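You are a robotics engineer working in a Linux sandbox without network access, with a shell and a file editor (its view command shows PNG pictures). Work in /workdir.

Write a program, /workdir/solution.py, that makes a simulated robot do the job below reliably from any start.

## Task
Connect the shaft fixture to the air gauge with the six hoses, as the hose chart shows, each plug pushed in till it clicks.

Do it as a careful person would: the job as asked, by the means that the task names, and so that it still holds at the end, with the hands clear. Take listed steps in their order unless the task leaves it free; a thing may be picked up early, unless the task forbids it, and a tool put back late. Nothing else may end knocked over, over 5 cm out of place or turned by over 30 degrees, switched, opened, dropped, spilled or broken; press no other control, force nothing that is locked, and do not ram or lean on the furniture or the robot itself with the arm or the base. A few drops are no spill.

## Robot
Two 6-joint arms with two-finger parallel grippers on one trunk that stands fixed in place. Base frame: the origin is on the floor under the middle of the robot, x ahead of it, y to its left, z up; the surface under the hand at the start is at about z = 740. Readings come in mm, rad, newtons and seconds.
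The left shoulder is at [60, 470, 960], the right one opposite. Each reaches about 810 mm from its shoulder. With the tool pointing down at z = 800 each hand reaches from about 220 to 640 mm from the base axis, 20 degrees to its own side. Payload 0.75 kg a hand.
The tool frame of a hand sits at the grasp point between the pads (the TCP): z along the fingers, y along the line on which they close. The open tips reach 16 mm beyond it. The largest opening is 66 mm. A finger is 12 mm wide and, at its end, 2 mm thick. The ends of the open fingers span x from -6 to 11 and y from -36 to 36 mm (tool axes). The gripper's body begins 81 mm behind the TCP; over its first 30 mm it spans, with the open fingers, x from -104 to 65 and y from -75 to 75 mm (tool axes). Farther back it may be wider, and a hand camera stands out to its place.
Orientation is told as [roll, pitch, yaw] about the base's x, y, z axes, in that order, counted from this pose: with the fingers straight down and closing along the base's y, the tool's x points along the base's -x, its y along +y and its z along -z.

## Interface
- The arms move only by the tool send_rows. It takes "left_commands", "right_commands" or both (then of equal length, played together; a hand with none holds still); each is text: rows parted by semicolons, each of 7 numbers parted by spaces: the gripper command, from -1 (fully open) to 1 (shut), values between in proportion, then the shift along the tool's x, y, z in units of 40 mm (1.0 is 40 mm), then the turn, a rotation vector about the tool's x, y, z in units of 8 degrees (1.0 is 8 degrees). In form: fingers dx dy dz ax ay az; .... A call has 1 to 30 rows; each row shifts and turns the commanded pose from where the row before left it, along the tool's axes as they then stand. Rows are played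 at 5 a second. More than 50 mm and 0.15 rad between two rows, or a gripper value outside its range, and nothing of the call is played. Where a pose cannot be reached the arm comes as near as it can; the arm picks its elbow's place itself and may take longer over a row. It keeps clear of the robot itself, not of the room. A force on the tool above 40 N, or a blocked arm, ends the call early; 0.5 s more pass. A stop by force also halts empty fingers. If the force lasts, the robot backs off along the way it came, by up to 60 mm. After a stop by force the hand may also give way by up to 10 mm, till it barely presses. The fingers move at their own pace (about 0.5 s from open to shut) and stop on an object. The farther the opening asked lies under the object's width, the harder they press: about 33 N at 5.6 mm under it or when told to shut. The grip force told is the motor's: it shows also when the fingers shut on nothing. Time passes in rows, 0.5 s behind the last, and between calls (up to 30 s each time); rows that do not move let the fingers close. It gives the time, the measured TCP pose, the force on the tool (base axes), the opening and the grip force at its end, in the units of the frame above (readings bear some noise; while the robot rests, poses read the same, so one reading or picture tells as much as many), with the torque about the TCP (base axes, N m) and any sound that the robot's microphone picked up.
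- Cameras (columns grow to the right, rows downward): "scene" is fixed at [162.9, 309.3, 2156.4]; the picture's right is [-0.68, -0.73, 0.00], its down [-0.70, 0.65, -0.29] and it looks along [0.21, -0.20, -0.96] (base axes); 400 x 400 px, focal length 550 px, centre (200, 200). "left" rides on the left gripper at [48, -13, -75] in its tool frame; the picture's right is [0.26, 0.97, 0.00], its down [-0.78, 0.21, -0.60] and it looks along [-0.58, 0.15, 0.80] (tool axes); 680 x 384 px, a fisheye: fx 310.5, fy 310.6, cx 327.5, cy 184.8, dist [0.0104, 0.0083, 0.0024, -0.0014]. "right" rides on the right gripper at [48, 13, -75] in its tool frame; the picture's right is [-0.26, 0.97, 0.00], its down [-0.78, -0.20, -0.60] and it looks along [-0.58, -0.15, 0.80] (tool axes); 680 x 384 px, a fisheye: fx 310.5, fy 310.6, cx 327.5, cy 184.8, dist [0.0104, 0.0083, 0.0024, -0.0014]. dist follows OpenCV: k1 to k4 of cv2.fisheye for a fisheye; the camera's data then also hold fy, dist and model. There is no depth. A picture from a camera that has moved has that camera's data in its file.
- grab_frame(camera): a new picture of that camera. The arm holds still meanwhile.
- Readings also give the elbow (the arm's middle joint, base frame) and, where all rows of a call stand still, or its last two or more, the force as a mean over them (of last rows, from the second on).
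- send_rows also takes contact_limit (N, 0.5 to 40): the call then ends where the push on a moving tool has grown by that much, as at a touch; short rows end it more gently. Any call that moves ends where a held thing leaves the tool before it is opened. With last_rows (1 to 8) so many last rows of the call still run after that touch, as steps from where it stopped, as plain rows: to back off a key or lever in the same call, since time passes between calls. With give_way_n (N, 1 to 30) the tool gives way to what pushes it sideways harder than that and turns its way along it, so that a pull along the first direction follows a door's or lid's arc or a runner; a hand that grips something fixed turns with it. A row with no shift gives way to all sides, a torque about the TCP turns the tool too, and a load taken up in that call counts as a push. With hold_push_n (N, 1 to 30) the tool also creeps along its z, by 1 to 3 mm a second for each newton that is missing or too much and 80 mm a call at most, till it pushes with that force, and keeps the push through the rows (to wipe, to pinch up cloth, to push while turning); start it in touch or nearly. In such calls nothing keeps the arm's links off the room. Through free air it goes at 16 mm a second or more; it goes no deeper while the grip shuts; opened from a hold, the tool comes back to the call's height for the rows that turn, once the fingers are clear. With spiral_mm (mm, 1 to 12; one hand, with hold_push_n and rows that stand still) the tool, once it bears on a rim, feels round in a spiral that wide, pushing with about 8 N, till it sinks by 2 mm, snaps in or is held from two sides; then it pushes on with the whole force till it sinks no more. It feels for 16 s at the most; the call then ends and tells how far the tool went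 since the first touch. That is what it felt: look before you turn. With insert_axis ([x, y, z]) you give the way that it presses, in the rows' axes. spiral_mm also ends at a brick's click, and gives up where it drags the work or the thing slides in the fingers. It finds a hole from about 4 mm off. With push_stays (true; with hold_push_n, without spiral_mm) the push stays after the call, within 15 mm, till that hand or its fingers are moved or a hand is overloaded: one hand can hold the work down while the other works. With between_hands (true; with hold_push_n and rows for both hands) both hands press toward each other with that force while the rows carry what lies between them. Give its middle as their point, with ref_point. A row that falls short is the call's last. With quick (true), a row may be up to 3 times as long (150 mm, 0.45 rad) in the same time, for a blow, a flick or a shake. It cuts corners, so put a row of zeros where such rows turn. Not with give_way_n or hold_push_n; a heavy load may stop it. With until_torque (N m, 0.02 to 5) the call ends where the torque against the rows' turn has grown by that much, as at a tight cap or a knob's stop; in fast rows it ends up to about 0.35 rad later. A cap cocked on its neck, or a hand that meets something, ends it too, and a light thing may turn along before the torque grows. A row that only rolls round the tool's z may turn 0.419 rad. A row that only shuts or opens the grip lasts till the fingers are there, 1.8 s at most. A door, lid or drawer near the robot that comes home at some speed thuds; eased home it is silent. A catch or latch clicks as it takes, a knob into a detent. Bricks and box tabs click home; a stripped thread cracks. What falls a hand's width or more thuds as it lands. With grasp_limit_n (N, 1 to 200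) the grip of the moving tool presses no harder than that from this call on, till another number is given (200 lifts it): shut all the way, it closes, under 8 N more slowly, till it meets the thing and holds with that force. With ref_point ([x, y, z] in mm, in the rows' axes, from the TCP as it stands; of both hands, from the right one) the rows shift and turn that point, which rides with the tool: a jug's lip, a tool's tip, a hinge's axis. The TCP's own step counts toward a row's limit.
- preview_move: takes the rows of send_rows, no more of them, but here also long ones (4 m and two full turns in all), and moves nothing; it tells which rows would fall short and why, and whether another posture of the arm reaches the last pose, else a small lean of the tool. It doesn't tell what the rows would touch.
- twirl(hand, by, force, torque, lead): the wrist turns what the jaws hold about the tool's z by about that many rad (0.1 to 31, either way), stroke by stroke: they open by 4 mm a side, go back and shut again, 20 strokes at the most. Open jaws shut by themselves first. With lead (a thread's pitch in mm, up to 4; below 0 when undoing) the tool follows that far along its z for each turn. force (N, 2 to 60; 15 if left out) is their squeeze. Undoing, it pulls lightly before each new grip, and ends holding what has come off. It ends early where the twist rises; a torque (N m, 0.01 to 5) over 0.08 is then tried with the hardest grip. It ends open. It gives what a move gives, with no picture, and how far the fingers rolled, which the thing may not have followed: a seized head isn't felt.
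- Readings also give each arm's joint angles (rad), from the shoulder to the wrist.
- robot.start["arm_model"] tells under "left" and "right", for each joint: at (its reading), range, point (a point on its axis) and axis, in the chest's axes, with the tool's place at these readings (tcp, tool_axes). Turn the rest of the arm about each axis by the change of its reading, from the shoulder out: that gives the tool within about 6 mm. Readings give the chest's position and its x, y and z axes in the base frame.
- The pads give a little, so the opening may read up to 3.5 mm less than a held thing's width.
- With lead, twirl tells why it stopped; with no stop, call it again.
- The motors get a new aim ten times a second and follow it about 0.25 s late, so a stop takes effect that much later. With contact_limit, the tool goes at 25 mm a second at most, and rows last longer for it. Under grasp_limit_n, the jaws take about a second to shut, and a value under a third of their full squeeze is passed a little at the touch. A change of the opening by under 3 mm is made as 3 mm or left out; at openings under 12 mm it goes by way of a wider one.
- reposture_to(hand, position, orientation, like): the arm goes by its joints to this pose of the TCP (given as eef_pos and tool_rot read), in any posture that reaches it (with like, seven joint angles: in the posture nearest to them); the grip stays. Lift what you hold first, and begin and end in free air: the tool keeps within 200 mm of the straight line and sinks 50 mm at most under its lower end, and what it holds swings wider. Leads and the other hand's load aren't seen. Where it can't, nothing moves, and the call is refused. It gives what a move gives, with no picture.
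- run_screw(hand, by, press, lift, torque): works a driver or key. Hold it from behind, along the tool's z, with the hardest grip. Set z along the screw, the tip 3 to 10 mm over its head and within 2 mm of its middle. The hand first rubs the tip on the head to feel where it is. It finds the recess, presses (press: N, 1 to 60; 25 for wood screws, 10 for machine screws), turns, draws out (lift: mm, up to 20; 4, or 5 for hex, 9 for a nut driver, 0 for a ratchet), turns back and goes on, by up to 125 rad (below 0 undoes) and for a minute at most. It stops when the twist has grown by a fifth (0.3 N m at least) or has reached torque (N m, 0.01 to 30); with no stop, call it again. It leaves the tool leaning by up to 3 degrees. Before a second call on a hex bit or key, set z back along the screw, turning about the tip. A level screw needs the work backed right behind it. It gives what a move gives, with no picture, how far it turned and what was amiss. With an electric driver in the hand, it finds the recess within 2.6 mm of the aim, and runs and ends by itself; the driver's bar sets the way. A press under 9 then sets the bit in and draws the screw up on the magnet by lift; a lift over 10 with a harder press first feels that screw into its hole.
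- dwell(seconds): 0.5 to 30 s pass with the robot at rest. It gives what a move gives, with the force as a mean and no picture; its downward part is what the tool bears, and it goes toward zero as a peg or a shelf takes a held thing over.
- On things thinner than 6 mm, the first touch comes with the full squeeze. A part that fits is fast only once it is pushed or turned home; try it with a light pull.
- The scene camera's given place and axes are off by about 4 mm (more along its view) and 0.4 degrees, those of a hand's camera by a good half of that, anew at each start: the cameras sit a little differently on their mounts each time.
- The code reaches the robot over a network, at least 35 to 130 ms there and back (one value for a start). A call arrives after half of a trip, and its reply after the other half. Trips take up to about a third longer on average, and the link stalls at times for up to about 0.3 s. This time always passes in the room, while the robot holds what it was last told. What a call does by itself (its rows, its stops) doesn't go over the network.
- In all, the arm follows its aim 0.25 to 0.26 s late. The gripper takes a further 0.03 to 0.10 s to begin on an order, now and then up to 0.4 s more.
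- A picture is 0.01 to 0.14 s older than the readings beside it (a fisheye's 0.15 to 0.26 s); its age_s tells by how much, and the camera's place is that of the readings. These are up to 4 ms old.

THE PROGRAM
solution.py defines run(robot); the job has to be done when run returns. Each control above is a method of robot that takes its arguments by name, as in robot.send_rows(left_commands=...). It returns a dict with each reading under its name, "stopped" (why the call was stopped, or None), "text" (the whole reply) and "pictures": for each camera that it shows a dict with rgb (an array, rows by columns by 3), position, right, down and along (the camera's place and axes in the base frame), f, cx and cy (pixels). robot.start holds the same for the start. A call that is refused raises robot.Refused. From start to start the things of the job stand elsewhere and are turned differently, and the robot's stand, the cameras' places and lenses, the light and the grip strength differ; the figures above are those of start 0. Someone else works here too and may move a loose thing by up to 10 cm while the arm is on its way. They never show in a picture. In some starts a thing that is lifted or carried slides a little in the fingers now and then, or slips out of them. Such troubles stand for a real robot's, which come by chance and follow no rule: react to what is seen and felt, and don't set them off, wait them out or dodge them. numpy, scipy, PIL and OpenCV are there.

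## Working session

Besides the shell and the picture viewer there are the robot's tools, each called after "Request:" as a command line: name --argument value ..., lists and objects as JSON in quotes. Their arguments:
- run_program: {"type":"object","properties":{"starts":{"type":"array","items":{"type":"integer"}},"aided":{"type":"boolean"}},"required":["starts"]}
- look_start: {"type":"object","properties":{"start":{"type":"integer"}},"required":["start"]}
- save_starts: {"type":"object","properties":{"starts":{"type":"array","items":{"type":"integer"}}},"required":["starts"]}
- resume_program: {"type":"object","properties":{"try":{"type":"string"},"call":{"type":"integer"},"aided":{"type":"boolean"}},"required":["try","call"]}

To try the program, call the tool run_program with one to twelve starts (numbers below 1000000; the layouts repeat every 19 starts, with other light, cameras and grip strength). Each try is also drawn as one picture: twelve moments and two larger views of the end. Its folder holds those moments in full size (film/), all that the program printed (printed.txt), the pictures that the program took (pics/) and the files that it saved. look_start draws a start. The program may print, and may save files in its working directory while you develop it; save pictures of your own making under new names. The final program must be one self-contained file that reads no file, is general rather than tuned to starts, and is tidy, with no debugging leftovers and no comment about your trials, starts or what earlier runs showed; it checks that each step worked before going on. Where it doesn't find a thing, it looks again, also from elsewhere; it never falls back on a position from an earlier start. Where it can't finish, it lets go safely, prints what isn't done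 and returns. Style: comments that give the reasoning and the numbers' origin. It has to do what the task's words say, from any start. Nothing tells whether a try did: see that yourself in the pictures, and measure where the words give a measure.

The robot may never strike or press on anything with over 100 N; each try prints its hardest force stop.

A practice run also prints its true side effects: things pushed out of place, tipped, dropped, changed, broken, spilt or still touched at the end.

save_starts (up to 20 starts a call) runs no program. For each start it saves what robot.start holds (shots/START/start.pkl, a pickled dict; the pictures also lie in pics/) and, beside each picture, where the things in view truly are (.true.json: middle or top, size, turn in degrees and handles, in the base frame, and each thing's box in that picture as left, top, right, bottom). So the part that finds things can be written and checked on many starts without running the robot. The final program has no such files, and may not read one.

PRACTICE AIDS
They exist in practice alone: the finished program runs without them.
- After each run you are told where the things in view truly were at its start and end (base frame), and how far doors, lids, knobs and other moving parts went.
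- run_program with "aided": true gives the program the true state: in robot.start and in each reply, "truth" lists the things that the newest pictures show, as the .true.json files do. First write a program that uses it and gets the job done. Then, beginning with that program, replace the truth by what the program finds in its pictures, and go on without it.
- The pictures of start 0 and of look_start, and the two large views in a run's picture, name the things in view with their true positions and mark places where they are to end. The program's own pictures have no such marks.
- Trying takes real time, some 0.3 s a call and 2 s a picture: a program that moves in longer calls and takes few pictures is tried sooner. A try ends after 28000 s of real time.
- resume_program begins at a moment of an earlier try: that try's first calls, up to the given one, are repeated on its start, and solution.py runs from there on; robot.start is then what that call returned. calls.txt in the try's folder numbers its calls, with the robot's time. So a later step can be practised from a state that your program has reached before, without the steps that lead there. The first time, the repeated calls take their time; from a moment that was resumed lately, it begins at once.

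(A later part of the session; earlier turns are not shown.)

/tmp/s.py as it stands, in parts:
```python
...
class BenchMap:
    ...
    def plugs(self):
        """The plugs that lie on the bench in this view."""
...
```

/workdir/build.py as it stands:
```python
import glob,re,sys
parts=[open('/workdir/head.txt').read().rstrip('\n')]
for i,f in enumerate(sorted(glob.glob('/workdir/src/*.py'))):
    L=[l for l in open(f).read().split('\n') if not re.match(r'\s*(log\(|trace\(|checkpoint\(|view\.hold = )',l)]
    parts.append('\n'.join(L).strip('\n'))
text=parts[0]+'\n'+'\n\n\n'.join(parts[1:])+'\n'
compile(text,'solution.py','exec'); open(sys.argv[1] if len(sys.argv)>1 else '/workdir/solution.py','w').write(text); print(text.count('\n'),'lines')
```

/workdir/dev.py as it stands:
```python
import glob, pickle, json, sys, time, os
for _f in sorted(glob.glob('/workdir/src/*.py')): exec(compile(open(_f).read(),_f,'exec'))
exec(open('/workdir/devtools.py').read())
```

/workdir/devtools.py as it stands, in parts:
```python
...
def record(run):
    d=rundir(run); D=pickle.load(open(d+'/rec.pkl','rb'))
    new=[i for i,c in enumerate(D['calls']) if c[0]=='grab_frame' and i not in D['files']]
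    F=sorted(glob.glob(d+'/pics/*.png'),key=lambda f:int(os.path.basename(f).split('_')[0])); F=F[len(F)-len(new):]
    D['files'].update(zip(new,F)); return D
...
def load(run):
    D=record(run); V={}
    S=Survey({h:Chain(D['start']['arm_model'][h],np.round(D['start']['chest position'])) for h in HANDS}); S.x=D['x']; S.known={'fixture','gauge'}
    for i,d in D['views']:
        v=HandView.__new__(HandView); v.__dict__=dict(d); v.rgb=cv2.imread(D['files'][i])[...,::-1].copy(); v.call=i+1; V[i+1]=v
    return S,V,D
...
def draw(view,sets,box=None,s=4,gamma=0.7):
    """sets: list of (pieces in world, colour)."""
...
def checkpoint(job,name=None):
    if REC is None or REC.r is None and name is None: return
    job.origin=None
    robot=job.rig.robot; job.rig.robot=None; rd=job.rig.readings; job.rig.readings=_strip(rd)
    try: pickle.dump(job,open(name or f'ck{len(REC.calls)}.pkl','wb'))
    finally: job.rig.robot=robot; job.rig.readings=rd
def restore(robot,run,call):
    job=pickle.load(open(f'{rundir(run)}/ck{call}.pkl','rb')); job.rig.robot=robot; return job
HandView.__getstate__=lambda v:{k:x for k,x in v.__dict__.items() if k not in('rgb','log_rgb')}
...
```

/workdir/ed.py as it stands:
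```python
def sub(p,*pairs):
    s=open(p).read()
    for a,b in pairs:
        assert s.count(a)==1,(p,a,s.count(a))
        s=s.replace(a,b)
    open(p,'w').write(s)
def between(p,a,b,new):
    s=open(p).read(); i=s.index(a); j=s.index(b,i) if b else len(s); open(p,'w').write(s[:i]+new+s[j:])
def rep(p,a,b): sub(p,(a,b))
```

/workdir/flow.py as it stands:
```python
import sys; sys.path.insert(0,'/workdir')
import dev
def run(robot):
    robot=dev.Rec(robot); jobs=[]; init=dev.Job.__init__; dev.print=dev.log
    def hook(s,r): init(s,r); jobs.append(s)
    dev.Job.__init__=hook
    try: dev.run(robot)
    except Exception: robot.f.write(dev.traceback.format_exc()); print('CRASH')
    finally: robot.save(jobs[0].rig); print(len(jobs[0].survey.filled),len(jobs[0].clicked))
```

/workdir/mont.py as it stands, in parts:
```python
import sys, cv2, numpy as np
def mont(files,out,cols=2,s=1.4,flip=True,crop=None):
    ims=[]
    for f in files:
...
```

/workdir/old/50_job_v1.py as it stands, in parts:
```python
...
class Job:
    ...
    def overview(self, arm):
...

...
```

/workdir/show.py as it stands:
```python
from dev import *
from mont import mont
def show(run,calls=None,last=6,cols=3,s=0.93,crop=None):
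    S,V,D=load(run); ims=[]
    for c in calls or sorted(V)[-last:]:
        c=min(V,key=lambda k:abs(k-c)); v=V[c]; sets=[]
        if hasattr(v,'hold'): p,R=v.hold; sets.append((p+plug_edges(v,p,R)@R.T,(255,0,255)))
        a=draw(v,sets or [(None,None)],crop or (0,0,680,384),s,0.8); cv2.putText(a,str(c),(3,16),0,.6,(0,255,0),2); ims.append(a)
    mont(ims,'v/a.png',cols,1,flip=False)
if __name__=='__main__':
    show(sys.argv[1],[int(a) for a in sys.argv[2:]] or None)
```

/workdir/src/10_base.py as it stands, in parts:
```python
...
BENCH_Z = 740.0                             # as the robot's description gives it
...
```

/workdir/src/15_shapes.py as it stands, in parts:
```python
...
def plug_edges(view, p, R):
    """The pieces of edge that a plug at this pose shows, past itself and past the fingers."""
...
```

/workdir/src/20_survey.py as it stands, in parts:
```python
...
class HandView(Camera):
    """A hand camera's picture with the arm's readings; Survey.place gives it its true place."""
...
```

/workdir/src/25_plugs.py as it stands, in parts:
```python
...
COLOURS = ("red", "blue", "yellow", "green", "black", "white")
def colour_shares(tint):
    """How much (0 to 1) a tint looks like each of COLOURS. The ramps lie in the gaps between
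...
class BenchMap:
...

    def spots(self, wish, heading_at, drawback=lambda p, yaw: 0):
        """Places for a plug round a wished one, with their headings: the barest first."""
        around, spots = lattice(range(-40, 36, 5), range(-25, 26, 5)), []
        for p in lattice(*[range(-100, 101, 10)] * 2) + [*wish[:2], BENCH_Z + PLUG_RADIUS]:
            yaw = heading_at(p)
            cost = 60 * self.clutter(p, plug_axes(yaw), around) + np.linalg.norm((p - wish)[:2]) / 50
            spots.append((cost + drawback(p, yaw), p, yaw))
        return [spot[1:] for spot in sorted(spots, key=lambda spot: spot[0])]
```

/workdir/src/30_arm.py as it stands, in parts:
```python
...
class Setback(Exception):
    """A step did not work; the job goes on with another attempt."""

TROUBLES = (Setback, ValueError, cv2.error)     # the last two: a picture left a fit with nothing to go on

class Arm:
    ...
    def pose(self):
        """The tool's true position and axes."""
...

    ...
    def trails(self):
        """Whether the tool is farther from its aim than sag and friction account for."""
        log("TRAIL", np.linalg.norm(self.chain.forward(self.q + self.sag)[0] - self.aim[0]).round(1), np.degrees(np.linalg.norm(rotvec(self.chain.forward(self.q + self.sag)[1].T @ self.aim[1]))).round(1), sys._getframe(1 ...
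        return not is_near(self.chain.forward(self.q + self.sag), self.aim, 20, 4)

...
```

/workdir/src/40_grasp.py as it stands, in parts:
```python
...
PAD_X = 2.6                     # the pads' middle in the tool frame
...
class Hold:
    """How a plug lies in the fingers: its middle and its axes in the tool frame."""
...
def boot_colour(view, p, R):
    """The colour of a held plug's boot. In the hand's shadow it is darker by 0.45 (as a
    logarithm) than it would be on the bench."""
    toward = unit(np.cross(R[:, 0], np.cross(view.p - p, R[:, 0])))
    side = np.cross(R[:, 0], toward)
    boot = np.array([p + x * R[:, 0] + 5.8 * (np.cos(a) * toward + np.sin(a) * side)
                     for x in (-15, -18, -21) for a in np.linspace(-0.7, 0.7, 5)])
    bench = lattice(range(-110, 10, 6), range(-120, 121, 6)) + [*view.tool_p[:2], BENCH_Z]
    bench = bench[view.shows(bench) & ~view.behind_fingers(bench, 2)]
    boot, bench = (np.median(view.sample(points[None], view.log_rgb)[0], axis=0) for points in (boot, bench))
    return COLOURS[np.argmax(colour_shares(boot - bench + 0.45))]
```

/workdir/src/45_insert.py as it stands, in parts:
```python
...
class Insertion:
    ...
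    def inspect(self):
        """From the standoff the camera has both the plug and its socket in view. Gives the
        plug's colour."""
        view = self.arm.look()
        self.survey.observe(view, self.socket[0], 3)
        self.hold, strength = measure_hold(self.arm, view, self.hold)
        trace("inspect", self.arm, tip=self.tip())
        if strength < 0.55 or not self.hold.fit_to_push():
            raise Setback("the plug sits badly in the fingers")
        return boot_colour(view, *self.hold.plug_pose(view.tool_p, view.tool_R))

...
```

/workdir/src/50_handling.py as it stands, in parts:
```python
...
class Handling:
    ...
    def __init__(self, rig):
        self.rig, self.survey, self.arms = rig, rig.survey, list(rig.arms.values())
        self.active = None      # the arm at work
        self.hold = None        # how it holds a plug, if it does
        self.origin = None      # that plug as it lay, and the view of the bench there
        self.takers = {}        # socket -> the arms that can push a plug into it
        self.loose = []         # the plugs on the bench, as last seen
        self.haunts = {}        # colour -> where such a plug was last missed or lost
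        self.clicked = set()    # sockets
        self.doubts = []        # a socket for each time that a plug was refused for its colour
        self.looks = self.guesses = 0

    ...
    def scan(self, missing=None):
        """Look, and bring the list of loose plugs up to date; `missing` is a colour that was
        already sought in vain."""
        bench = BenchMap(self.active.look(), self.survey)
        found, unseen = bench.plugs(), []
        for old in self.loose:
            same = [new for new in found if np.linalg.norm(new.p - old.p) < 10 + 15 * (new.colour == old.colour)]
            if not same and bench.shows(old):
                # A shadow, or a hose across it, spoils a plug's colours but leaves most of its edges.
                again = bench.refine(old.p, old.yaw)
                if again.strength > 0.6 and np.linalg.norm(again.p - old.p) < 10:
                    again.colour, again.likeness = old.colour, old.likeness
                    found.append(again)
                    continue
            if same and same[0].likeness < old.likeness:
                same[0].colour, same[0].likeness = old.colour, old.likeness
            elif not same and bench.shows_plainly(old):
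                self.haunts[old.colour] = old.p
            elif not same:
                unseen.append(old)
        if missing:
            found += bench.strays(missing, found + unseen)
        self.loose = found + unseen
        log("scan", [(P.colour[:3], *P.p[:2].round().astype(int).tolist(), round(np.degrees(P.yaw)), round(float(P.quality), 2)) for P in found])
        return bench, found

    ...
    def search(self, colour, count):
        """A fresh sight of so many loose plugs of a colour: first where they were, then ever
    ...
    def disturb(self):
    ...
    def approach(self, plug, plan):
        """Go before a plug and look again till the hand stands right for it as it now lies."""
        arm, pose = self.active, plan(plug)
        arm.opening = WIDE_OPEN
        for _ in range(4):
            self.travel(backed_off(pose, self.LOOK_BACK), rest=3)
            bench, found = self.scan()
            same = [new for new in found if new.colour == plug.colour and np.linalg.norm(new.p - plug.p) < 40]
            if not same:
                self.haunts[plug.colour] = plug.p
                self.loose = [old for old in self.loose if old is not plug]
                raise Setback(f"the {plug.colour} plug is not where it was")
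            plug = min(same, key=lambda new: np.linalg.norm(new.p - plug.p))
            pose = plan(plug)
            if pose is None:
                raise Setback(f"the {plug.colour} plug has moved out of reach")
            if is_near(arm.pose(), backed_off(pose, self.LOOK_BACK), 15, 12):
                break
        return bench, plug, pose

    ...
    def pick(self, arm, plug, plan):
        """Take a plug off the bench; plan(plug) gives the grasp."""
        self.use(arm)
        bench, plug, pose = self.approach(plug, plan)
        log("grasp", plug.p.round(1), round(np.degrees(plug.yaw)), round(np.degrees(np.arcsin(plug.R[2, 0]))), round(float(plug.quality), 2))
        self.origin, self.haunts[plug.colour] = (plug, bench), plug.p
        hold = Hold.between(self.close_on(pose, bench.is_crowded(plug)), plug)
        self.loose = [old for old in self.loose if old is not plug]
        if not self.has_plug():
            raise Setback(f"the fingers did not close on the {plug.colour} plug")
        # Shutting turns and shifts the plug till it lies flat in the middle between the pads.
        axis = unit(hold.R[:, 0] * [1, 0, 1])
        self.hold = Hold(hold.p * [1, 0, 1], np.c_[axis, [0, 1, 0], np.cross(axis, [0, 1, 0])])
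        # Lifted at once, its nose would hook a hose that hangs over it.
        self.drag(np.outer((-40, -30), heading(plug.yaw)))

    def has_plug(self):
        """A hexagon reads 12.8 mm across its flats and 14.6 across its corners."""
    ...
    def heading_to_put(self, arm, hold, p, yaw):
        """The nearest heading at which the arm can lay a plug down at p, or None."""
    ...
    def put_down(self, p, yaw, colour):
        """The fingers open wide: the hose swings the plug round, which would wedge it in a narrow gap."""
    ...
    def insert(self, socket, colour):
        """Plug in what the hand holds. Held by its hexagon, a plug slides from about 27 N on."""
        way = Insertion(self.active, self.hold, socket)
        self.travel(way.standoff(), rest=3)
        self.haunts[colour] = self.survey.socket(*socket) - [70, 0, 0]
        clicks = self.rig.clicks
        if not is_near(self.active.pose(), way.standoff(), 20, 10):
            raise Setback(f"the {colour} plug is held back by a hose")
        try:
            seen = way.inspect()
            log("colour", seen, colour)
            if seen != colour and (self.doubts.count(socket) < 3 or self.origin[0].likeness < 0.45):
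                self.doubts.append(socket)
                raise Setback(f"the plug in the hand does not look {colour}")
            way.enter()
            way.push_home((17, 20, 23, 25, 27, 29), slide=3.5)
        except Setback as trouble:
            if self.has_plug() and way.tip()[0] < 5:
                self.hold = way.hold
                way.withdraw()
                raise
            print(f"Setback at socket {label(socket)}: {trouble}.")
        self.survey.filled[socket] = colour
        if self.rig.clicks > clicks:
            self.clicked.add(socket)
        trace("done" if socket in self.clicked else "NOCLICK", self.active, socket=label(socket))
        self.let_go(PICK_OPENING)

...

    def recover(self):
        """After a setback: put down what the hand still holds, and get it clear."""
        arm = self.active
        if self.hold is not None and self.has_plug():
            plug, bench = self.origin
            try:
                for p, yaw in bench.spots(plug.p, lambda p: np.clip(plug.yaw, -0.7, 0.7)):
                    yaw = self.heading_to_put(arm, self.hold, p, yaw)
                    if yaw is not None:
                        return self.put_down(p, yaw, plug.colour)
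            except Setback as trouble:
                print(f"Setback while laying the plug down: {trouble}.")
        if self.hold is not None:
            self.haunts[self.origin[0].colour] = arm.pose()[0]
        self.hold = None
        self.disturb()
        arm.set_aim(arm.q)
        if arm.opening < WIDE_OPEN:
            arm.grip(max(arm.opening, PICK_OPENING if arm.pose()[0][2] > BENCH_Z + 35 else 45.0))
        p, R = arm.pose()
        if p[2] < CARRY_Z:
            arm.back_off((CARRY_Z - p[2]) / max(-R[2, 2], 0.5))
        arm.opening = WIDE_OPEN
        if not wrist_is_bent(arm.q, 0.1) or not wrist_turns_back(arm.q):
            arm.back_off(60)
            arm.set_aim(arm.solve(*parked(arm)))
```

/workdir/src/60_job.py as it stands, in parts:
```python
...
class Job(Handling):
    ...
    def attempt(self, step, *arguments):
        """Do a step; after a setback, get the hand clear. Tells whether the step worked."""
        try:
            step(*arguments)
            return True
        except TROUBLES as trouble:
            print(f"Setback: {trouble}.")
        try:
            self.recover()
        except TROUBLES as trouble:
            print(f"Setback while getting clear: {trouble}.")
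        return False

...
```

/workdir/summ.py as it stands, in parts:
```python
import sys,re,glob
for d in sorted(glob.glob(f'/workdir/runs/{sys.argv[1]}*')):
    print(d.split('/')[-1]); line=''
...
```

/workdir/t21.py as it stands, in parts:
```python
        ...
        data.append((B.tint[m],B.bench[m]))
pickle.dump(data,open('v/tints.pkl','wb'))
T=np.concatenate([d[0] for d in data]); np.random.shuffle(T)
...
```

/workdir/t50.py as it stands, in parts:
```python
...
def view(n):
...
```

```bash
cd /workdir && head -3 solution.py && python lint.py solution.py; cp -r src old/src_047; cp solution.py old/solution_047.py; python - <<'E'
import glob,re,numpy as np
v=np.array([[float(m[1]),float(m[2])] for f in glob.glob('/workdir/runs/047*/out.txt') for m in re.finditer(r'TRAIL (\S+) (\S+) _learn',open(f).read())])
print(len(v),np.percentile(v,[50,90,99,99.9,100],axis=0).round(1).T)
E
for s in "145 341 354" "162 85 98" "76 799 810" "114 473 513"; do set -- $s; awk -F'[][]' -v a=$2 -v b=$3 '$2>=a && $2<=b' runs/047_start$1/out.txt | grep -v TRAIL | cut -c1-170; echo; done
```

```text
"""Connect the shaft fixture to the air gauge with the six hoses, as the hose chart shows.

1. Each arm finds the rows of sockets with its hand camera and looks at them from several sides.
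unused local normals __init__
unused local angles lathe
unused local eye plug_edges
unused local eye finger_edges
unused local middle body
unused local inward body
unused local eye behind_fingers
unused local axis strays
unused local chest __init__
unused local along calibrate_on
unused local distance calibrate_on
unused local lean calibrate_on
unused local yaw calibrate_on
unused local roll calibrate_on
unused local middle calibrate_on
unused local inward calibrate_on
unused local patch glyph_scores
unused local inward socket_roll
unused local side boot_colour
unused local pose_of plug_depth
unused local outside plug_depth
unused local inward look_at
unused local places next_hose
unused local far next_hose
unused globals set()
unused members [] set()
3486 [[ 5.   8.8 13.  16.1 18. ]
 [ 0.5  1.   1.5  1.8  2.1]]
[341] scan [('blu', 442, -5, 38, 0.89)]
[341] ===== blue
[343] scan [('whi', 448, -255, -76, 0.97), ('whi', 410, -258, -69, 0.96), ('blu', 462, -196, -21, 0.87), ('blu', 445, 7, 42, 0.84)]
[343] note B [445, 7] 42
[346] scan [('blu', 443, -4, 39, 0.84)]
[346] Setback: the blue plug has moved out of reach.
[347] ===== blue
[350] scan [('whi', 410, -259, -70, 1.01), ('blu', 445, 5, 41, 0.92), ('whi', 449, -254, -74, 0.88), ('blu', 462, -196, -23, 0.78)]
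[350] note B [445, 5] 41
[353] scan [('blu', 445, -2, 40, 0.83)]
[353] Setback: the blue plug has moved out of reach.
[354] ===== blue

[85] scan [('blu', 474, 24, 44, 0.89), ('red', 414, 110, 16, 0.84), ('bla', 451, -8, -34, 0.78), ('red', 425, 52, 23, 0.77)]
[85] ===== blue
[87] scan [('whi', 465, -244, -66, 0.92), ('blu', 478, -173, -8, 0.92), ('red', 422, 52, 23, 0.85), ('red', 411, 109, 15, 0.83), ('whi', 432, -283, -64, 0.82), ('bla', 41
[87] note B [474, 24] 44
[90] scan [('red', 424, 49, 23, 0.91), ('blu', 474, 25, 45, 0.89)]
[90] Setback: the blue plug has moved out of reach.
[91] ===== blue
[94] scan [('whi', 434, -285, -63, 0.93), ('whi', 466, -244, -66, 0.9), ('blu', 479, -174, -8, 0.9), ('gre', 515, -434, 32, 0.84), ('blu', 471, 27, 44, 0.84), ('gre', 487
[94] note B [471, 27] 44
[97] scan [('red', 424, 49, 22, 0.9), ('blu', 474, 25, 45, 0.84)]
[97] Setback: the blue plug has moved out of reach.
[98] ===== blue

[799] ===== yellow
[801] scan [('yel', 493, -86, 13, 0.93), ('gre', 525, -448, -23, 0.9), ('gre', 545, -403, -20, 0.8)]
[801] note 4 [493, -86] 13
[803] scan [('yel', 496, -85, 18, 0.83)]
[803] Setback: the yellow plug has moved out of reach.
[804] ===== yellow
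[806] scan [('yel', 493, -86, 15, 0.89), ('gre', 525, -447, -23, 0.88)]
[806] note 4 [493, -86] 15
[808] scan [('yel', 496, -85, 18, 0.84)]
[808] Setback: the yellow plug has moved out of reach.
[810] ===== yellow

[473] depth r t=843 socket=2 depth=13.3 strength=0.7 F=[-6.0, -4.9, 0.3] w=65.6 
[473] note order ['bla', 'yel', 'gre'] 0.8
[473] ===== black
[475] scan [('bla', 446, -27, 2, 0.94), ('bla', 451, -59, 14, 0.93)]
[475] note E [446, -27] 2
[477] scan [('bla', 446, -28, 0, 0.89), ('bla', 451, -60, 12, 0.85)]
[477] grasp [446.  -27.9 747.1] 0 -1 0.89
[481] above r t=855 err=[-0.3 -0.7 -0.7] crowded=0 F=[-5.4, -7.8, 2.3] w=1.1 
[483] down r t=859 err=[-0.5  0.7  0.5] F=[-6.4, -7.8, 5.7] w=25.3 
[484] shut r t=860 err=[0.  0.9 0.5] F=[-5.9, -7.6, 3.9] w=14.6 
[485] drag r t=862 err=[ 0.4 -2.7 -4.7] F=[5.6, 8.8, -3.8] w=14.6 
[487] hold r t=865 x=[ 0.1 -0.1  0. ] angles=[-0.2 -0.2 -0.1] strength=0.7 F=[-2.8, -4.3, 2.3] w=14.6 
[487] inspect r t=865 tip=[-26.7   0.9  -1.3] F=[-2.8, -4.3, 2.3] w=14.6 
[487] colour red black
[488] Setback: the plug in the hand does not look black.
[490] put r t=871 err=[ 0.  -2.   0.3] at=[476.   12.1 747. ] yaw=15.1 F=[-3.5, -5.9, 2.6] w=14.6 
[494] scan [('bla', 461, -66, 10, 0.87), ('bla', 476, 10, 15, 0.82)]
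[494] ===== black
[494] note E [476, 10] 15
[496] scan [('bla', 462, -66, 10, 0.87), ('bla', 476, 10, 14, 0.82)]
[496] grasp [476.2   9.9 747.3] 14 -1 0.82
[500] above r t=884 err=[-0.1  1.   0.3] crowded=0 F=[-7.8, -9.3, 2.5] w=1.1 
[502] down r t=887 err=[-1.4  0.4  0.5] F=[-8.2, -10.4, 6.1] w=25.3 
[503] shut r t=889 err=[ 0.2 -0.2  0.6] F=[-8.5, -11.1, 4.9] w=14.6 
[504] drag r t=890 err=[-0.4 -3.2 -5.8] F=[6.3, 10.0, -4.8] w=14.6 
[506] hold r t=893 x=[ 0.6 -0.2 -0.2] angles=[ 0.   0.5 -0.4] strength=0.69 F=[1.3, 2.8, 1.8] w=14.6 
[506] inspect r t=893 tip=[-27.    3.4   0.5] F=[1.3, 2.8, 1.8] w=14.6 
[506] colour yellow black
[507] Setback: the plug in the hand does not look black.
[509] put r t=899 err=[ 0.4 -1.2  0.5] at=[456.2 -30.1 747. ] yaw=-15.6 F=[-3.8, -6.7, 2.6] w=14.6 
[513] scan [('bla', 457, -31, -14, 0.91), ('bla', 464, -66, 7, 0.82)]
[513] ===== black
[513] note E [457, -31] -14
```

```bash
cd /workdir && ls runs/047_start114/pics | wc -l; python show.py 047_start114 487 506 545; grep -h "\] colour" runs/047*/out.txt runs/035*/out.txt | awk '$3!=$4' | sort | uniq -c; grep -h "\] colour" runs/047*/out.txt runs/035*/out.txt | wc -l
```

```text
296
      1 [287] colour yellow white
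      1 [377] colour white black
      1 [425] colour red black
      1 [487] colour red black
      1 [506] colour yellow black
297
```

View /workdir/v/a.png

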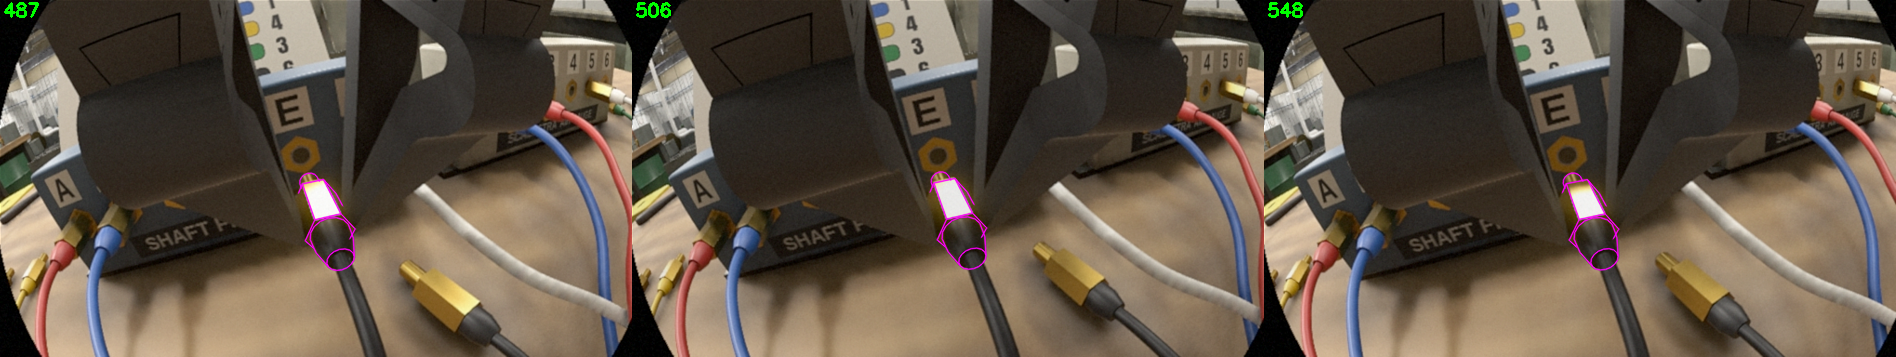

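```bash
cd /workdir && cat > t76.py <<'E'
from dev import *
import re, dev
rows=[]
orig=dev.colour_shares
for d in sorted(glob.glob('runs/04[4-7]*')):
    run=os.path.basename(d); D=record(run); views=dict(D['views'])
    for m in re.finditer(r'\[(\d+)\] colour (\S+) (\S+)',open(d+'/out.txt').read()):
        i=int(m[1])-1; v=HandView.__new__(HandView); v.__dict__=dict(views[i]); v.rgb=cv2.imread(D['files'][i])[...,::-1].copy()
        got=[]; dev.colour_shares=lambda t:(got.append(t),orig(t))[1]
        boot_colour(v,*v.hold); rows.append((run,i+1,m[3],got[0]))
pickle.dump(rows,open('v/tints.pkl','wb'))
for c in COLOURS:
    T=np.array([r[3] for r in rows if r[2]==c]); r,g,b=T.T
    F=np.c_[T.mean(1),r-g,b-g,b-(r+g)/2]; S=orig(T); k=COLOURS.index(c)
    print(c,len(T),'light,r-g,b-g,cool min',F.min(0),'max',F.max(0),'own min',np.sort(S[:,k])[:4],'other max',np.sort(np.delete(S,k,1).max(1))[-3:])
E
python t76.py
```

```text
red 26 light,r-g,b-g,cool min [-0.66  0.58  0.05 -0.44] max [-0.01  0.96  0.17 -0.13] own min [1. 1. 1. 1.] other max [0. 0. 0.]
blue 24 light,r-g,b-g,cool min [-0.55 -0.62  0.58  0.76] max [-0.13 -0.35  0.74  1.04] own min [1. 1. 1. 1.] other max [0. 0. 0.]
yellow 29 light,r-g,b-g,cool min [-0.46  0.04 -1.55 -1.58] max [ 0.08  0.12 -0.77 -0.81] own min [1. 1. 1. 1.] other max [0. 0. 0.]
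green 30 light,r-g,b-g,cool min [-0.6  -0.88 -0.32  0.1 ] max [ 0.15 -0.54 -0.12  0.19] own min [1. 1. 1. 1.] other max [0. 0. 0.]
black 30 light,r-g,b-g,cool min [-1.02 -0.16 -0.15 -0.11] max [-0.36  0.02  0.23  0.29] own min [0.   0.   0.32 0.41] other max [0.   0.   0.12]
white 25 light,r-g,b-g,cool min [ 0.25 -0.16  0.11  0.17] max [ 0.61 -0.1   0.16  0.23] own min [0.92 0.95 0.97 0.98] other max [0. 0. 0.]
```

```bash
cd /workdir && cat > t77.py <<'E'
from dev import *
import re
for d in sorted(glob.glob(f'runs/{sys.argv[1]}*')):
    run=os.path.basename(d); D=pickle.load(open(d+'/rec.pkl','rb')); views=dict(D['views']); L=[l for l in open(d+'/out.txt') if 'TRAIL' not in l]
    for n,l in enumerate(L):
        if 'sits badly' in l:
            h=next(x for x in L[n::-1] if ' hold ' in x); g=next(x for x in L[n::-1] if ' grasp ' in x); s=next(x for x in L[n::-1] if ' shut ' in x); t=next(x for x in L[n::-1] if ' inspect ' in x)
            c=int(h[1:h.index(']')]); v=views[c-1]; p,R=v['hold']; H=Hold((p-v['tool_p'])@v['tool_R'],v['tool_R'].T@R); ax=H.R[:,0]; pt=(PAD_X-H.p[0])/ax[0]
            print(run[4:],c,g[g.index('grasp')+6:].strip(),re.search(r'err=\[.*?\]',s)[0],'|',h[h.index('x='):h.index(' F=')],'lean %.0f point %.1f z %.1f'%(np.degrees(np.arcsin(ax[2])),pt,H.p[2]+pt*ax[2]),re.search(r'tip=\[.*?\]',t)[0],h.split()[-1])
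E
python t77.py 047; python t77.py 035
```

```text
start126 215 [ 494.8 -120.6  747. ] 23 0 0.9 err=[3.7 0.2 0. ] | x=[ 5.7  0.7 -3.4] angles=[-0.2 -0.7 27.6] strength=0.43 lean 26 point -6.1 z 14.5 tip=[-17.9   6.5   0.9] w=12.7
start126 247 [513.7 -69.4 753.3] 44 -2 0.74 err=[ 0.3  0.6 -0.4] | x=[ 1.9 -0.1  1. ] angles=[-0.2  8.6 30.2] strength=0.65 lean 7 point -8.4 z 11.0 tip=[-24.7   3.3   4.1] w=12.7
start128 355 [439.5 -29.4 747.1] 63 -2 0.85 err=[4.8 0.4 5.5] | x=[ 4.7 -0.1  1.4] angles=[ 0.2 -2.2 -2. ] strength=0.66 lean 28 point -4.8 z 14.7 tip=[-23.6   4.5   0.4] w=14.5
start145 217 [ 494.4 -120.9  747.1] 23 -1 0.94 err=[-0.2  0.8 -0. ] | x=[6.  0.5 0.9] angles=[-0.1  6.8 31.2] strength=0.41 lean 18 point -10.4 z 10.9 tip=[-15.7   5.7  10.1] w=12.6
start145 480 [ 455.4 -179.2  747.4] -36 -1 0.68 err=[2.9 3.4 5. ] | x=[ 1.3  0.2 -0.2] angles=[-0.2  1.   6.9] strength=0.67 lean 24 point -3.3 z 15.5 tip=[-21.6  -2.4  -3.4] w=14.4
start162 312 [ 463.8 -209.3  752.9] -114 -22 0.77 err=[ 3.  -1.3 -0.2] | x=[ 0.1 -0.4  2.1] angles=[-0.3  9.2 -5.3] strength=0.56 lean 8 point -9.6 z 11.7 tip=[-25.    3.4   0.9] w=14.3
start76 492 [ 454.7 -156.5  747.1] -46 -1 0.79 err=[1.7 3.6 5.8] | x=[ 3.6  0.5 -0.1] angles=[-0.3 -0.2  7.1] strength=0.72 lean 25 point -7.2 z 16.6 tip=[-28.2   5.6  -1.6] w=14.4
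start76 644 [443.5 -37.1 747.3] -33 0 0.63 err=[1.7 0.8 1.5] | x=[6.9 0.1 1.4] angles=[-0.2  8.2  0.5] strength=0.71 lean 11 point -10.2 z 11.6 tip=[-18.    9.1   8.5] w=14.4
start81 143 [ 416.4 -176.8  747. ] -28 0 0.88 err=[-0.1  3.2  4.9] | x=[2.2 0.1 0.2] angles=[-0.5 -1.4  2.6] strength=0.67 lean 27 point -6.7 z 15.5 tip=[-26.9   2.7  -3.6] w=14.3
start81 164 [ 424.5 -163.6  747.4] -48 -1 0.89 err=[1.2 4.4 5.1] | x=[ 0.4  0.2 -0.1] angles=[-0.  -1.3  0.6] strength=0.67 lean 26 point -5.3 z 15.2 tip=[-25.3   7.3   0.9] w=14.3
start81 229 [ 272.7 -143.9  747.2] -90 -2 0.81 err=[0.7 2.6 4.5] | x=[-0.1  0.1 -0.2] angles=[-0.2 -0.7 -0.8] strength=0.7 lean 26 point -5.1 z 15.1 tip=[-26.6   6.5   1.5] w=14.3
start81 468 [487.3   6.8 747. ] -11 0 0.91 err=[-0.9  1.1  0.5] | x=[ 0.7  0.  -0.6] angles=[ -0.1   0.2 -10.5] strength=0.69 lean 25 point -6.1 z 14.5 tip=[-23.4   5.4   6.3] w=14.3
start88 198 [ 494.1 -121.   747.2] 23 -1 0.94 err=[ 1.1 -0.1  0.4] | x=[ 5.3  0.8 -4.7] angles=[-0.1 -5.2 38.9] strength=0.4 lean 31 point -7.1 z 15.1 tip=[-16.8   7.4  -1.7] w=12.6
start105 356 [435.3 -11.9 747.1] -46 0 0.89 err=[-0.4  2.   1.6] | x=[-1.  -0.1 -1.9] angles=[ 0.   0.5 27.3] strength=0.7 lean 18 point -5.7 z 15.4 tip=[-27.2   2.6 -11.3] w=12.6
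start107 423 [451.1 -15.3 747. ] -33 0 0.84 err=[1.  0.8 0.4] | x=[ 0.7 -0.9 -1.6] angles=[ 0.  -9.9 33.6] strength=0.58 lean 35 point -4.8 z 14.6 tip=[-25.    5.1  -3. ] w=12.7
start107 554 [ 440.2 -185.7  747.3] -49 -1 0.91 err=[-1.1  1.5  0.4] | x=[-8.9 -0.4 -4.7] angles=[-0.1 10.9 32.7] strength=0.63 lean 14 point 4.7 z 15.0 tip=[-34.    8.1   3.2] w=12.7
start143 665 [382.7 -46.7 747. ] -52 0 0.98 err=[-0.2 -0.7  0.8] | x=[ 0.5  0.6 -4.2] angles=[-0.1 -0.6 24.4] strength=0.67 lean 25 point -2.4 z 16.2 tip=[-24.    7.8  -0.4] w=12.6
start73 309 [ 425.9 -109.1  747. ] -25 0 0.73 err=[-1.6  3.4  4.9] | x=[1.2 0.1 0.3] angles=[ 0.   1.5 -1. ] strength=0.71 lean 24 point -6.5 z 15.8 tip=[-21.5   5.7   2.6] w=14.6
start76 1103 [ 377.5 -232.1  747.1] -71 -1 0.89 err=[ 4.5 -2.2  5.8] | x=[-2.5  0.3  0.5] angles=[ -0.1  -9.4 -12.9] strength=0.54 lean 36 point 4.5 z 17.2 tip=[-22.4   3.7   3.2] w=14.6
start76 1149 [385.4 -83.8 746.8] -73 -1 0.86 err=[1.3 2.3 6.3] | x=[-2.8 -0.1  0.2] angles=[ 0.   0.  -4.2] strength=0.68 lean 25 point -0.8 z 17.5 tip=[-21.5   5.7  10.2] w=14.4
start76 1253 [ 373.2 -116.9  747.4] -93 1 0.94 err=[ 0.5 -0.7  1. ] | x=[-9.   0.2  1.2] angles=[ 0.2 -7.   1.2] strength=0.57 lean 32 point 5.3 z 11.0 tip=[-30.3   5.3   3.3] w=14.6
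start79 133 [370.3  34.6 747. ] 26 0 0.95 err=[-1.3 -3.9  4.4] | x=[-0.8  0.2  0.1] angles=[ 0.  -0.8 -0.1] strength=0.78 lean 26 point -4.6 z 15.3 tip=[-27.4  -3.8   0.3] w=14.6
start88 1766 [ 499.9 -118.6  751. ] -55 -16 0.85 err=[4.1 4.  0.3] | x=[ 0.4  0.6 -1.1] angles=[-0.4  1.4 36.1] strength=0.42 lean 30 point -5.9 z 6.9 tip=[-16.1   6.6   2. ] w=12.9
start90 376 [439.1 -30.2 747. ] 63 -1 0.85 err=[3.1 0.2 5.1] | x=[7.5 0.  1. ] angles=[ 0.2 -2.  -1.2] strength=0.66 lean 28 point -8.4 z 14.8 tip=[-20.3   2.9   0.6] w=14.5
start90 523 [425.7 -56.2 754.9] -37 9 0.9 err=[ 1.5 -0.8 -0.5] | x=[-1.9 -0.   4.3] angles=[-0.  -7.  36.8] strength=0.51 lean 32 point -3.6 z 0.1 tip=[-25.7   8.    7.1] w=12.0
start90 820 [ 388.5 -375.9  746.6] 20 0 0.94 err=[-0.4 -1.3  4.2] | x=[ 0.6 -0.3  0.6] angles=[-0.1  0.6 29.5] strength=0.72 lean 13 point -5.8 z 16.7 tip=[-28.1   4.2  -2.8] w=12.7
start90 1260 [ 288.  -185.5  747.2] -100 -1 0.93 err=[ 2.1 -4.5  1. ] | x=[-4.1 -0.2 -2.1] angles=[-0.1  3.5 32.4] strength=0.67 lean 20 point 5.0 z 13.3 tip=[-34.   10.9  -3.4] w=12.7
```

```bash
cd /workdir && cat > t78.py <<'E'
from dev import *
from mont import mont
ims=[]
for run,c in [a.split(':') for a in sys.argv[1:]]:
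    D=record(run); views=dict(D['views']); i=min(views,key=lambda k:abs(k+1-int(c)))
    v=HandView.__new__(HandView); v.__dict__=dict(views[i]); v.rgb=cv2.imread(D['files'][i])[...,::-1].copy(); sets=[]
    if hasattr(v,'hold'): p,R=v.hold; sets.append((p+plug_edges(v,p,R)@R.T,(255,0,255)))
    a=draw(v,sets or [(None,None)],(0,0,680,384),0.93,0.8); cv2.putText(a,f'{run[4:]} {i+1}',(3,16),0,.6,(0,255,0),2); ims.append(a)
mont(ims,'v/a.png',3,1,flip=False)
E
python t78.py 047_start126:215 047_start145:217 047_start88:198 047_start126:204 047_start145:207 047_start88:188
```

```text
(no output)
```

View /workdir/v/a.png

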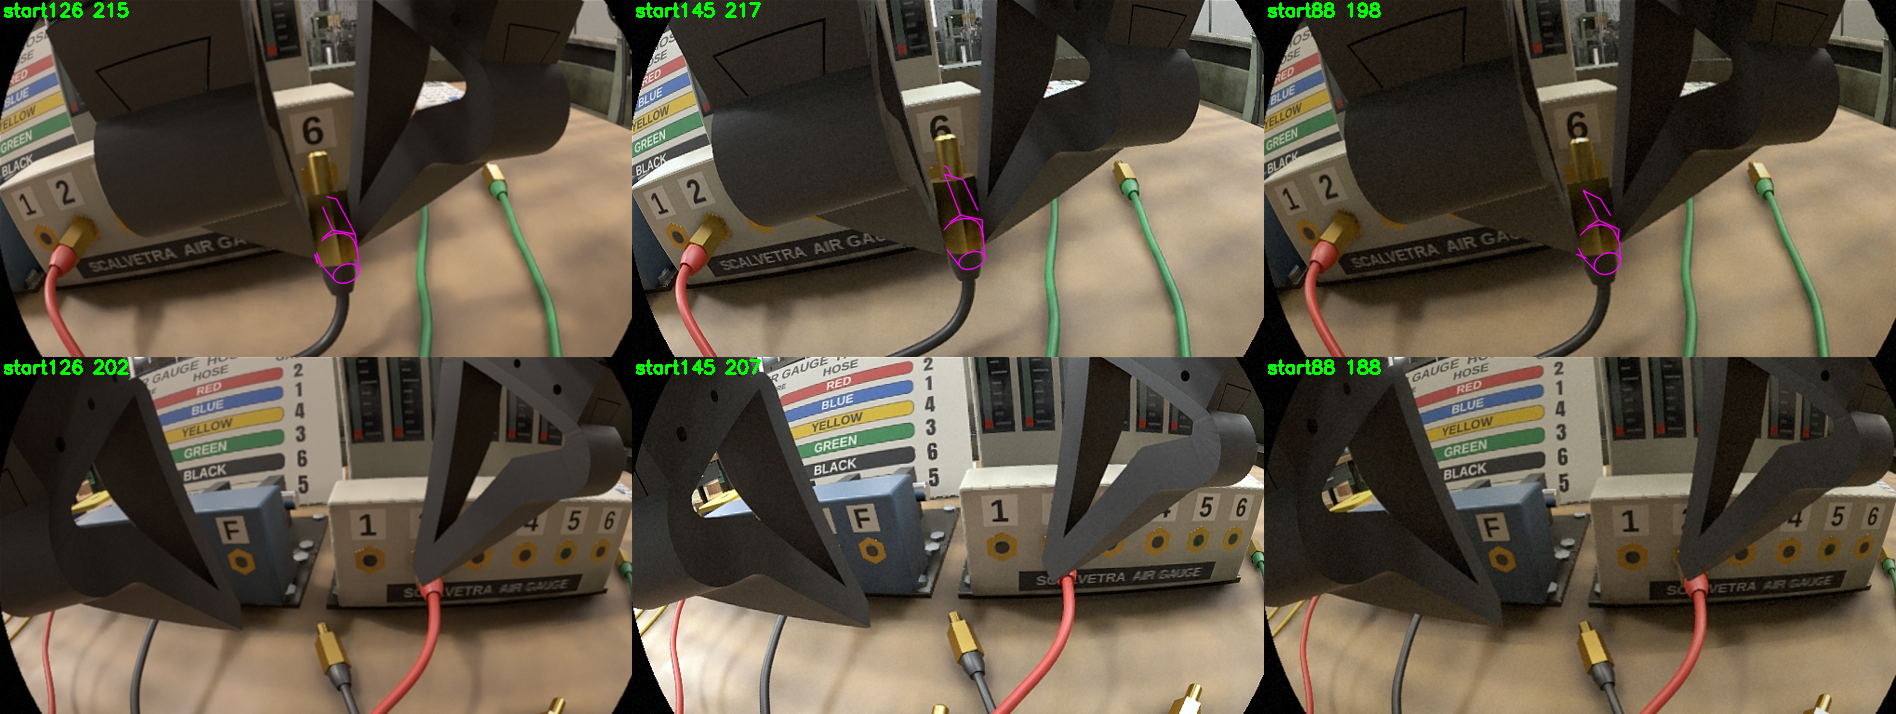

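```bash
cd /workdir && cat > t79.py <<'E'
import glob,re,sys
for d in sorted(glob.glob('runs/047*')+glob.glob('runs/035*')+glob.glob('runs/029*')):
    L=[l for l in open(d+'/out.txt') if 'TRAIL' not in l]
    for n,l in enumerate(L):
        if '] put ' in l and any('Setback' in x for x in L[n-3:n]):
            was=next(x for x in L[n::-1] if re.search(r'note \w \[',x)); nx=next((x for x in L[n:] if re.search(r'note \w \[',x)),'note -')
            k=L.index(nx) if nx in L else n; e=next((j for j in range(k,len(L)) if '=====' in L[j]),len(L)); seg=''.join(L[k:e])
            print(d[5:],was[was.index('note')+5:].strip(),'put',re.search(r'at=\[(.*?)747',l)[1],re.search(r'yaw=(\S+)',l)[1],'->',nx[nx.index('note')+5:].strip(),'TUG' if 'tug' in seg else 'ok' if ' done ' in seg else 'setback' if 'Setback' in seg else 'relay')
E
python t79.py
```

```text
029_start35 6 [422, -107] -22 put  384.1 -176.6   -19.1 -> 6 [407, -196] -59 setback
029_start35 6 [407, -196] -59 put  326.5 -236.4   -40.1 -> 6 [402, -341] -92 TUG
029_start43 1 [417, -177] -32 put  347.2 -247.7   -30.7 -> 1 [351, -250] -81 ok
029_start43 4 [409, -47] -33 put 427.9 -17.1  -16.6 -> 4 [433, -19] -19 ok
029_start44 2 [458, 60] -15 put 448.5 109.9  -41.7 -> 2 [475, 66] -5 setback
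029_start46 4 [420, 80] 65 put 409.6 119.3  55.1 -> 4 [448, 84] 52 ok
029_start48 F [467, -216] -116 put  408.1 -273.    -40.1 -> F [390, -230] -79 ok
029_start50 1 [431, -161] -53 put  471.8 -221.9   -40.1 -> 1 [477, -220] -59 ok
029_start50 F [461, -194] -82 put  451.  -242.6   -40.1 -> F [451, -242] -52 ok
029_start55 2 [344, 25] -55 put 385.8  44.7  19.9 -> 2 [408, 7] -42 setback
035_start105 F [440, -230] -117 put  399.9 -269.3   -40.1 -> F [401, -244] -49 ok
035_start105 E [435, -11] -46 put 335.3 -91.9  -40.1 -> E [415, -70] -29 setback
035_start107 4 [449, -14] -33 put 471.1  14.7  27.3 -> 4 [471, 6] 20 ok
035_start107 6 [440, -185] -49 put  350.2 -245.7   -40.1 -> 6 [356, -277] -80 ok
035_start143 4 [382, -47] -51 put 352.7 -76.7  -40.1 -> 4 [355, -81] -69 ok
035_start73 6 [426, -109] -29 put  415.9 -159.1   -24.8 -> 6 [442, -185] -15 ok
035_start76 E [436, -33] 49 put 456.   25.7  40.1 -> E [457, 27] 42 ok
035_start76 6 [442, -145] 18 put  444.1 -215.4   1.6 -> 6 [445, -224] -35 TUG
035_start76 6 [378, -233] -74 put  337.5 -252.1   -40.1 -> 6 [358, -268] -58 setback
035_start76 4 [383, -82] -74 put  355.4 -113.8   -40.1 -> C [450, 137] 60 ok
035_start76 4 [378, -108] -95 put 333.2 -76.9  -40.1 -> 4 [356, -69] -48 ok
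035_start79 B [369, 35] 26 put 310.3 124.6  26.1 -> B [313, 123] 54 TUG
035_start86 2 [399, 48] 101 put 379.3 101.4  40.1 -> 2 [373, 91] 60 ok
035_start88 6 [504, -125] -55 put  469.9 -118.6   4.9 -> 6 [516, -116] 22 TUG
035_start90 2 [440, -33] 69 put 419.1  -0.2  40.1 -> 2 [435, -10] 65 ok
035_start90 4 [427, -53] -38 put  335.7 -106.2   -37.5 -> 4 [344, -106] -79 TUG
035_start90 4 [272, -110] -93 put  252.  -160.2   -40.1 -> 4 [278, -188] -105 setback
035_start90 3 [388, -376] 21 put  398.5 -335.9   20.0 -> 3 [404, -341] 10 setback
035_start90 D [457, -455] -47 put  427.8 -485.8   -40.1 -> D [424, -475] -68 setback
035_start90 D [424, -475] -68 put  394.  -504.7   -40.1 -> D [386, -490] -81 TUG
035_start90 4 [287, -185] -101 put  238.  -175.5   -40.1 -> 4 [260, -196] -106 TUG
035_start90 4 [259, -196] -106 put  229.8 -236.5   -40.1 -> 4 [266, -239] -95 TUG
047_start114 E [446, -27] 2 put 476.   12.1  15.1 -> E [476, 10] 15 setback
047_start114 E [476, 10] 15 put 456.2 -30.1  -15.6 -> E [457, -31] -14 TUG
047_start126 6 [495, -121] 23 put 484.8 -80.6  23.4 -> 6 [516, -66] 44 setback
047_start126 6 [516, -66] 44 put 463.7 -39.4  -4.9 -> 6 [521, -16] 37 TUG
047_start128 2 [440, -33] 69 put 429.5  10.6  40.1 -> 2 [452, -9] 59 ok
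047_start145 6 [494, -121] 22 put 484.4 -80.9  23.3 -> 6 [526, -32] 77 TUG
047_start145 1 [456, -179] -36 put  395.4 -249.2   -36.0 -> 1 [409, -233] -64 ok
047_start162 F [458, -214] -110 put  403.8 -269.3   -40.1 -> F [342, -233] -86 TUG
047_start76 6 [455, -156] -46 put  384.7 -196.5   -40.1 -> 6 [397, -226] -69 ok
047_start76 4 [444, -37] -32 put 463.5 -87.1  -3.5 -> 4 [505, -72] 13 TUG
047_start81 1 [416, -177] -30 put  436.4 -146.8   -28.3 -> 1 [425, -164] -48 setback
047_start81 1 [425, -164] -48 put  344.5 -213.6   -40.1 -> 1 [348, -211] -77 TUG
047_start81 1 [275, -144] -91 put  262.7 -203.9   -85.1 -> 1 [265, -202] -100 TUG
047_start81 6 [488, 7] -10 put 457.3 -43.2  3.7 -> E [487, 15] 12 ok
047_start88 6 [494, -122] 21 put 484.1 -81.   23.5 -> 6 [518, -36] 77 TUG
047_start95 4 [379, -21] -55 put 340.2 -40.9  -40.1 -> 4 [343, -54] -80 ok
```

```bash
cd /workdir && python - <<'E'
from ed import *
import re
s=open('src/30_arm.py').read(); s=re.sub(r'        log\("TRAIL".*\n','',s); open('src/30_arm.py','w').write(s)
sub('src/30_arm.py',('''        """Whether the tool is farther from its aim than sag and friction account for."""''','''        """Whether the tool is farther from its aim than sag and friction account for (18 mm at most)."""'''),
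('''TROUBLES = (Setback''','''class Rethink(Setback):
    """A closer look calls for another plan; nothing has been touched."""


TROUBLES = (Setback'''))
sub('src/50_handling.py',('''raise Setback(f"the {plug.colour} plug has moved out of reach")''','''raise Rethink(f"the {plug.colour} plug can't be gripped as planned")'''),
('''        """After a setback: put down what the hand still holds, and get it clear."""
''','''        """After a setback: put down what the hand still holds, and get it clear. A plug goes
        half the way back, and midway between the stand and the blocks, since its hose will shove it."""
'''),
('''            try:
                for p, yaw in bench.spots(plug.p, lambda p: np.clip(plug.yaw, -0.7, 0.7)):
''','''            wish = np.array([400, (plug.p[1] + arm.pose()[0][1]) / 2, BENCH_Z])
            try:
                for p, yaw in bench.spots(wish, lambda p: np.clip(plug.yaw, -0.7, 0.7),
                                          lambda p, yaw: ((p[0] - wish[0]) / 45) ** 2):
'''))
sub('src/25_plugs.py',("def spots(self, wish, heading_at, drawback=lambda p, yaw: 0):","def spots(self, wish, heading_at, drawback):"))
sub('src/60_job.py',('''            print(f"Setback: {trouble}.")
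        try:
            self.recover()
''','''            print(f"Setback: {trouble}.")
            if isinstance(trouble, Rethink):
                return False
        try:
            self.recover()
'''))
sub('src/40_grasp.py',('''    logarithm) than it would be on the bench."""''','''    logarithm) than it would be on the bench. A black one mirrors the brass and the wood, so it
    is told from a white one by its lightness alone."""'''),
('''    return COLOURS[np.argmax(colour_shares(boot - bench + 0.45))]
''','''    tint = boot - bench + 0.45
    hues = colour_shares(tint)[:4]
    if hues.max() > 0.8:
        return COLOURS[hues.argmax()]
    return "white" if tint.mean() > -0.05 else "black"
'''))
E
sed -n '/def clutter/,/def is_crowded/p' src/25_plugs.py
```

```text
    def clutter(self, p, R, points):
        """The share of these points of a plug's frame that isn't bare bench; hidden ones count a little."""
        cells = self.cells(p + points @ R.T)
        return np.maximum(self.thing[cells], 0.3 * ~self.valid[cells]).mean()

    def is_crowded(self, plug):
```

```bash
cd /workdir && grep -n "origin" src/50* src/60* devtools.py && python - <<'E'
from ed import *
sub('src/50_handling.py',
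("""        self.origin = None      # that plug as it lay, and the view of the bench there
""","""        self.taken = None       # that plug as it lay
        self.overview = None    # the latest view of the bench from high up
"""),
("""        found, unseen = bench.plugs(), []
""","""        if bench.view.tool_p[2] > BENCH_Z + 160:
            self.overview = bench
        found, unseen = bench.plugs(), []
"""),
("self.origin, self.haunts[plug.colour] = (plug, bench), plug.p","self.taken, self.haunts[plug.colour] = plug, plug.p"),
("self.origin[0].likeness","self.taken.likeness"),("self.origin[0].colour","self.taken.colour"))
between('src/50_handling.py','    def recover(self):','            except Setback as trouble:\n                print(f"Setback while laying','''    # ---- after a setback

    def put_back(self):
        """Half the way back, and midway between the stand and the blocks, since the plug's hose
        will shove it some way."""
        arm, plug = self.active, self.taken
        wish = np.array([400, (plug.p[1] + arm.pose()[0][1]) / 2, BENCH_Z])
        for p, yaw in self.overview.spots(wish, lambda p: np.clip(plug.yaw, -0.7, 0.7),
                                          lambda p, yaw: ((p[0] - wish[0]) / 45) ** 2):
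            yaw = self.heading_to_put(arm, self.hold, p, yaw)
            if yaw is not None:
                return self.put_down(p, yaw, plug.colour)
        raise Setback("there is no place for it")

    def recover(self):
        """Put down what the hand still holds, and get it clear."""
        arm = self.active
        if self.hold is not None and self.has_plug():
            try:
                return self.put_back()
''')
sub('devtools.py',("    job.origin=None\n","    ov=job.__dict__.get('overview'); job.overview=None\n"),("finally: job.rig.robot=robot; job.rig.readings=rd","finally: job.rig.robot=robot; job.rig.readings=rd; job.overview=ov"),
("job.rig.robot=robot; return job","job.rig.robot=robot; job.disturb(); return job"))
E
sed -n '/# ---- after a setback/,$p' src/50_handling.py; python build.py /tmp/s.py && python lint.py /tmp/s.py | grep -v "unused local"; cp flow.py solution.py
```

```text
src/50_handling.py:16:        self.origin = None      # that plug as it lay, and the view of the bench there
src/50_handling.py:209:        self.origin, self.haunts[plug.colour] = (plug, bench), plug.p
src/50_handling.py:298:            if seen != colour and (self.doubts.count(socket) < 3 or self.origin[0].likeness < 0.45):
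src/50_handling.py:371:            plug, bench = self.origin
src/50_handling.py:382:            self.haunts[self.origin[0].colour] = arm.pose()[0]
devtools.py:76:    job.origin=None
    # ---- after a setback

    def put_back(self):
        """Half the way back, and midway between the stand and the blocks, since the plug's hose
        will shove it some way."""
        arm, plug = self.active, self.taken
        wish = np.array([400, (plug.p[1] + arm.pose()[0][1]) / 2, BENCH_Z])
        for p, yaw in self.overview.spots(wish, lambda p: np.clip(plug.yaw, -0.7, 0.7),
                                          lambda p, yaw: ((p[0] - wish[0]) / 45) ** 2):
            yaw = self.heading_to_put(arm, self.hold, p, yaw)
            if yaw is not None:
                return self.put_down(p, yaw, plug.colour)
        raise Setback("there is no place for it")

    def recover(self):
        """Put down what the hand still holds, and get it clear."""
        arm = self.active
        if self.hold is not None and self.has_plug():
            try:
                return self.put_back()
            except Setback as trouble:
                print(f"Setback while laying the plug down: {trouble}.")
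        if self.hold is not None:
            self.haunts[self.taken.colour] = arm.pose()[0]
        self.hold = None
        self.disturb()
        arm.set_aim(arm.q)
        if arm.opening < WIDE_OPEN:
            arm.grip(max(arm.opening, PICK_OPENING if arm.pose()[0][2] > BENCH_Z + 35 else 45.0))
        p, R = arm.pose()
        if p[2] < CARRY_Z:
            arm.back_off((CARRY_Z - p[2]) / max(-R[2, 2], 0.5))
        arm.opening = WIDE_OPEN
        if not wrist_is_bent(arm.q, 0.1) or not wrist_turns_back(arm.q):
            arm.back_off(60)
            arm.set_aim(arm.solve(*parked(arm)))
2327 lines
unused globals set()
unused members [] set()
```

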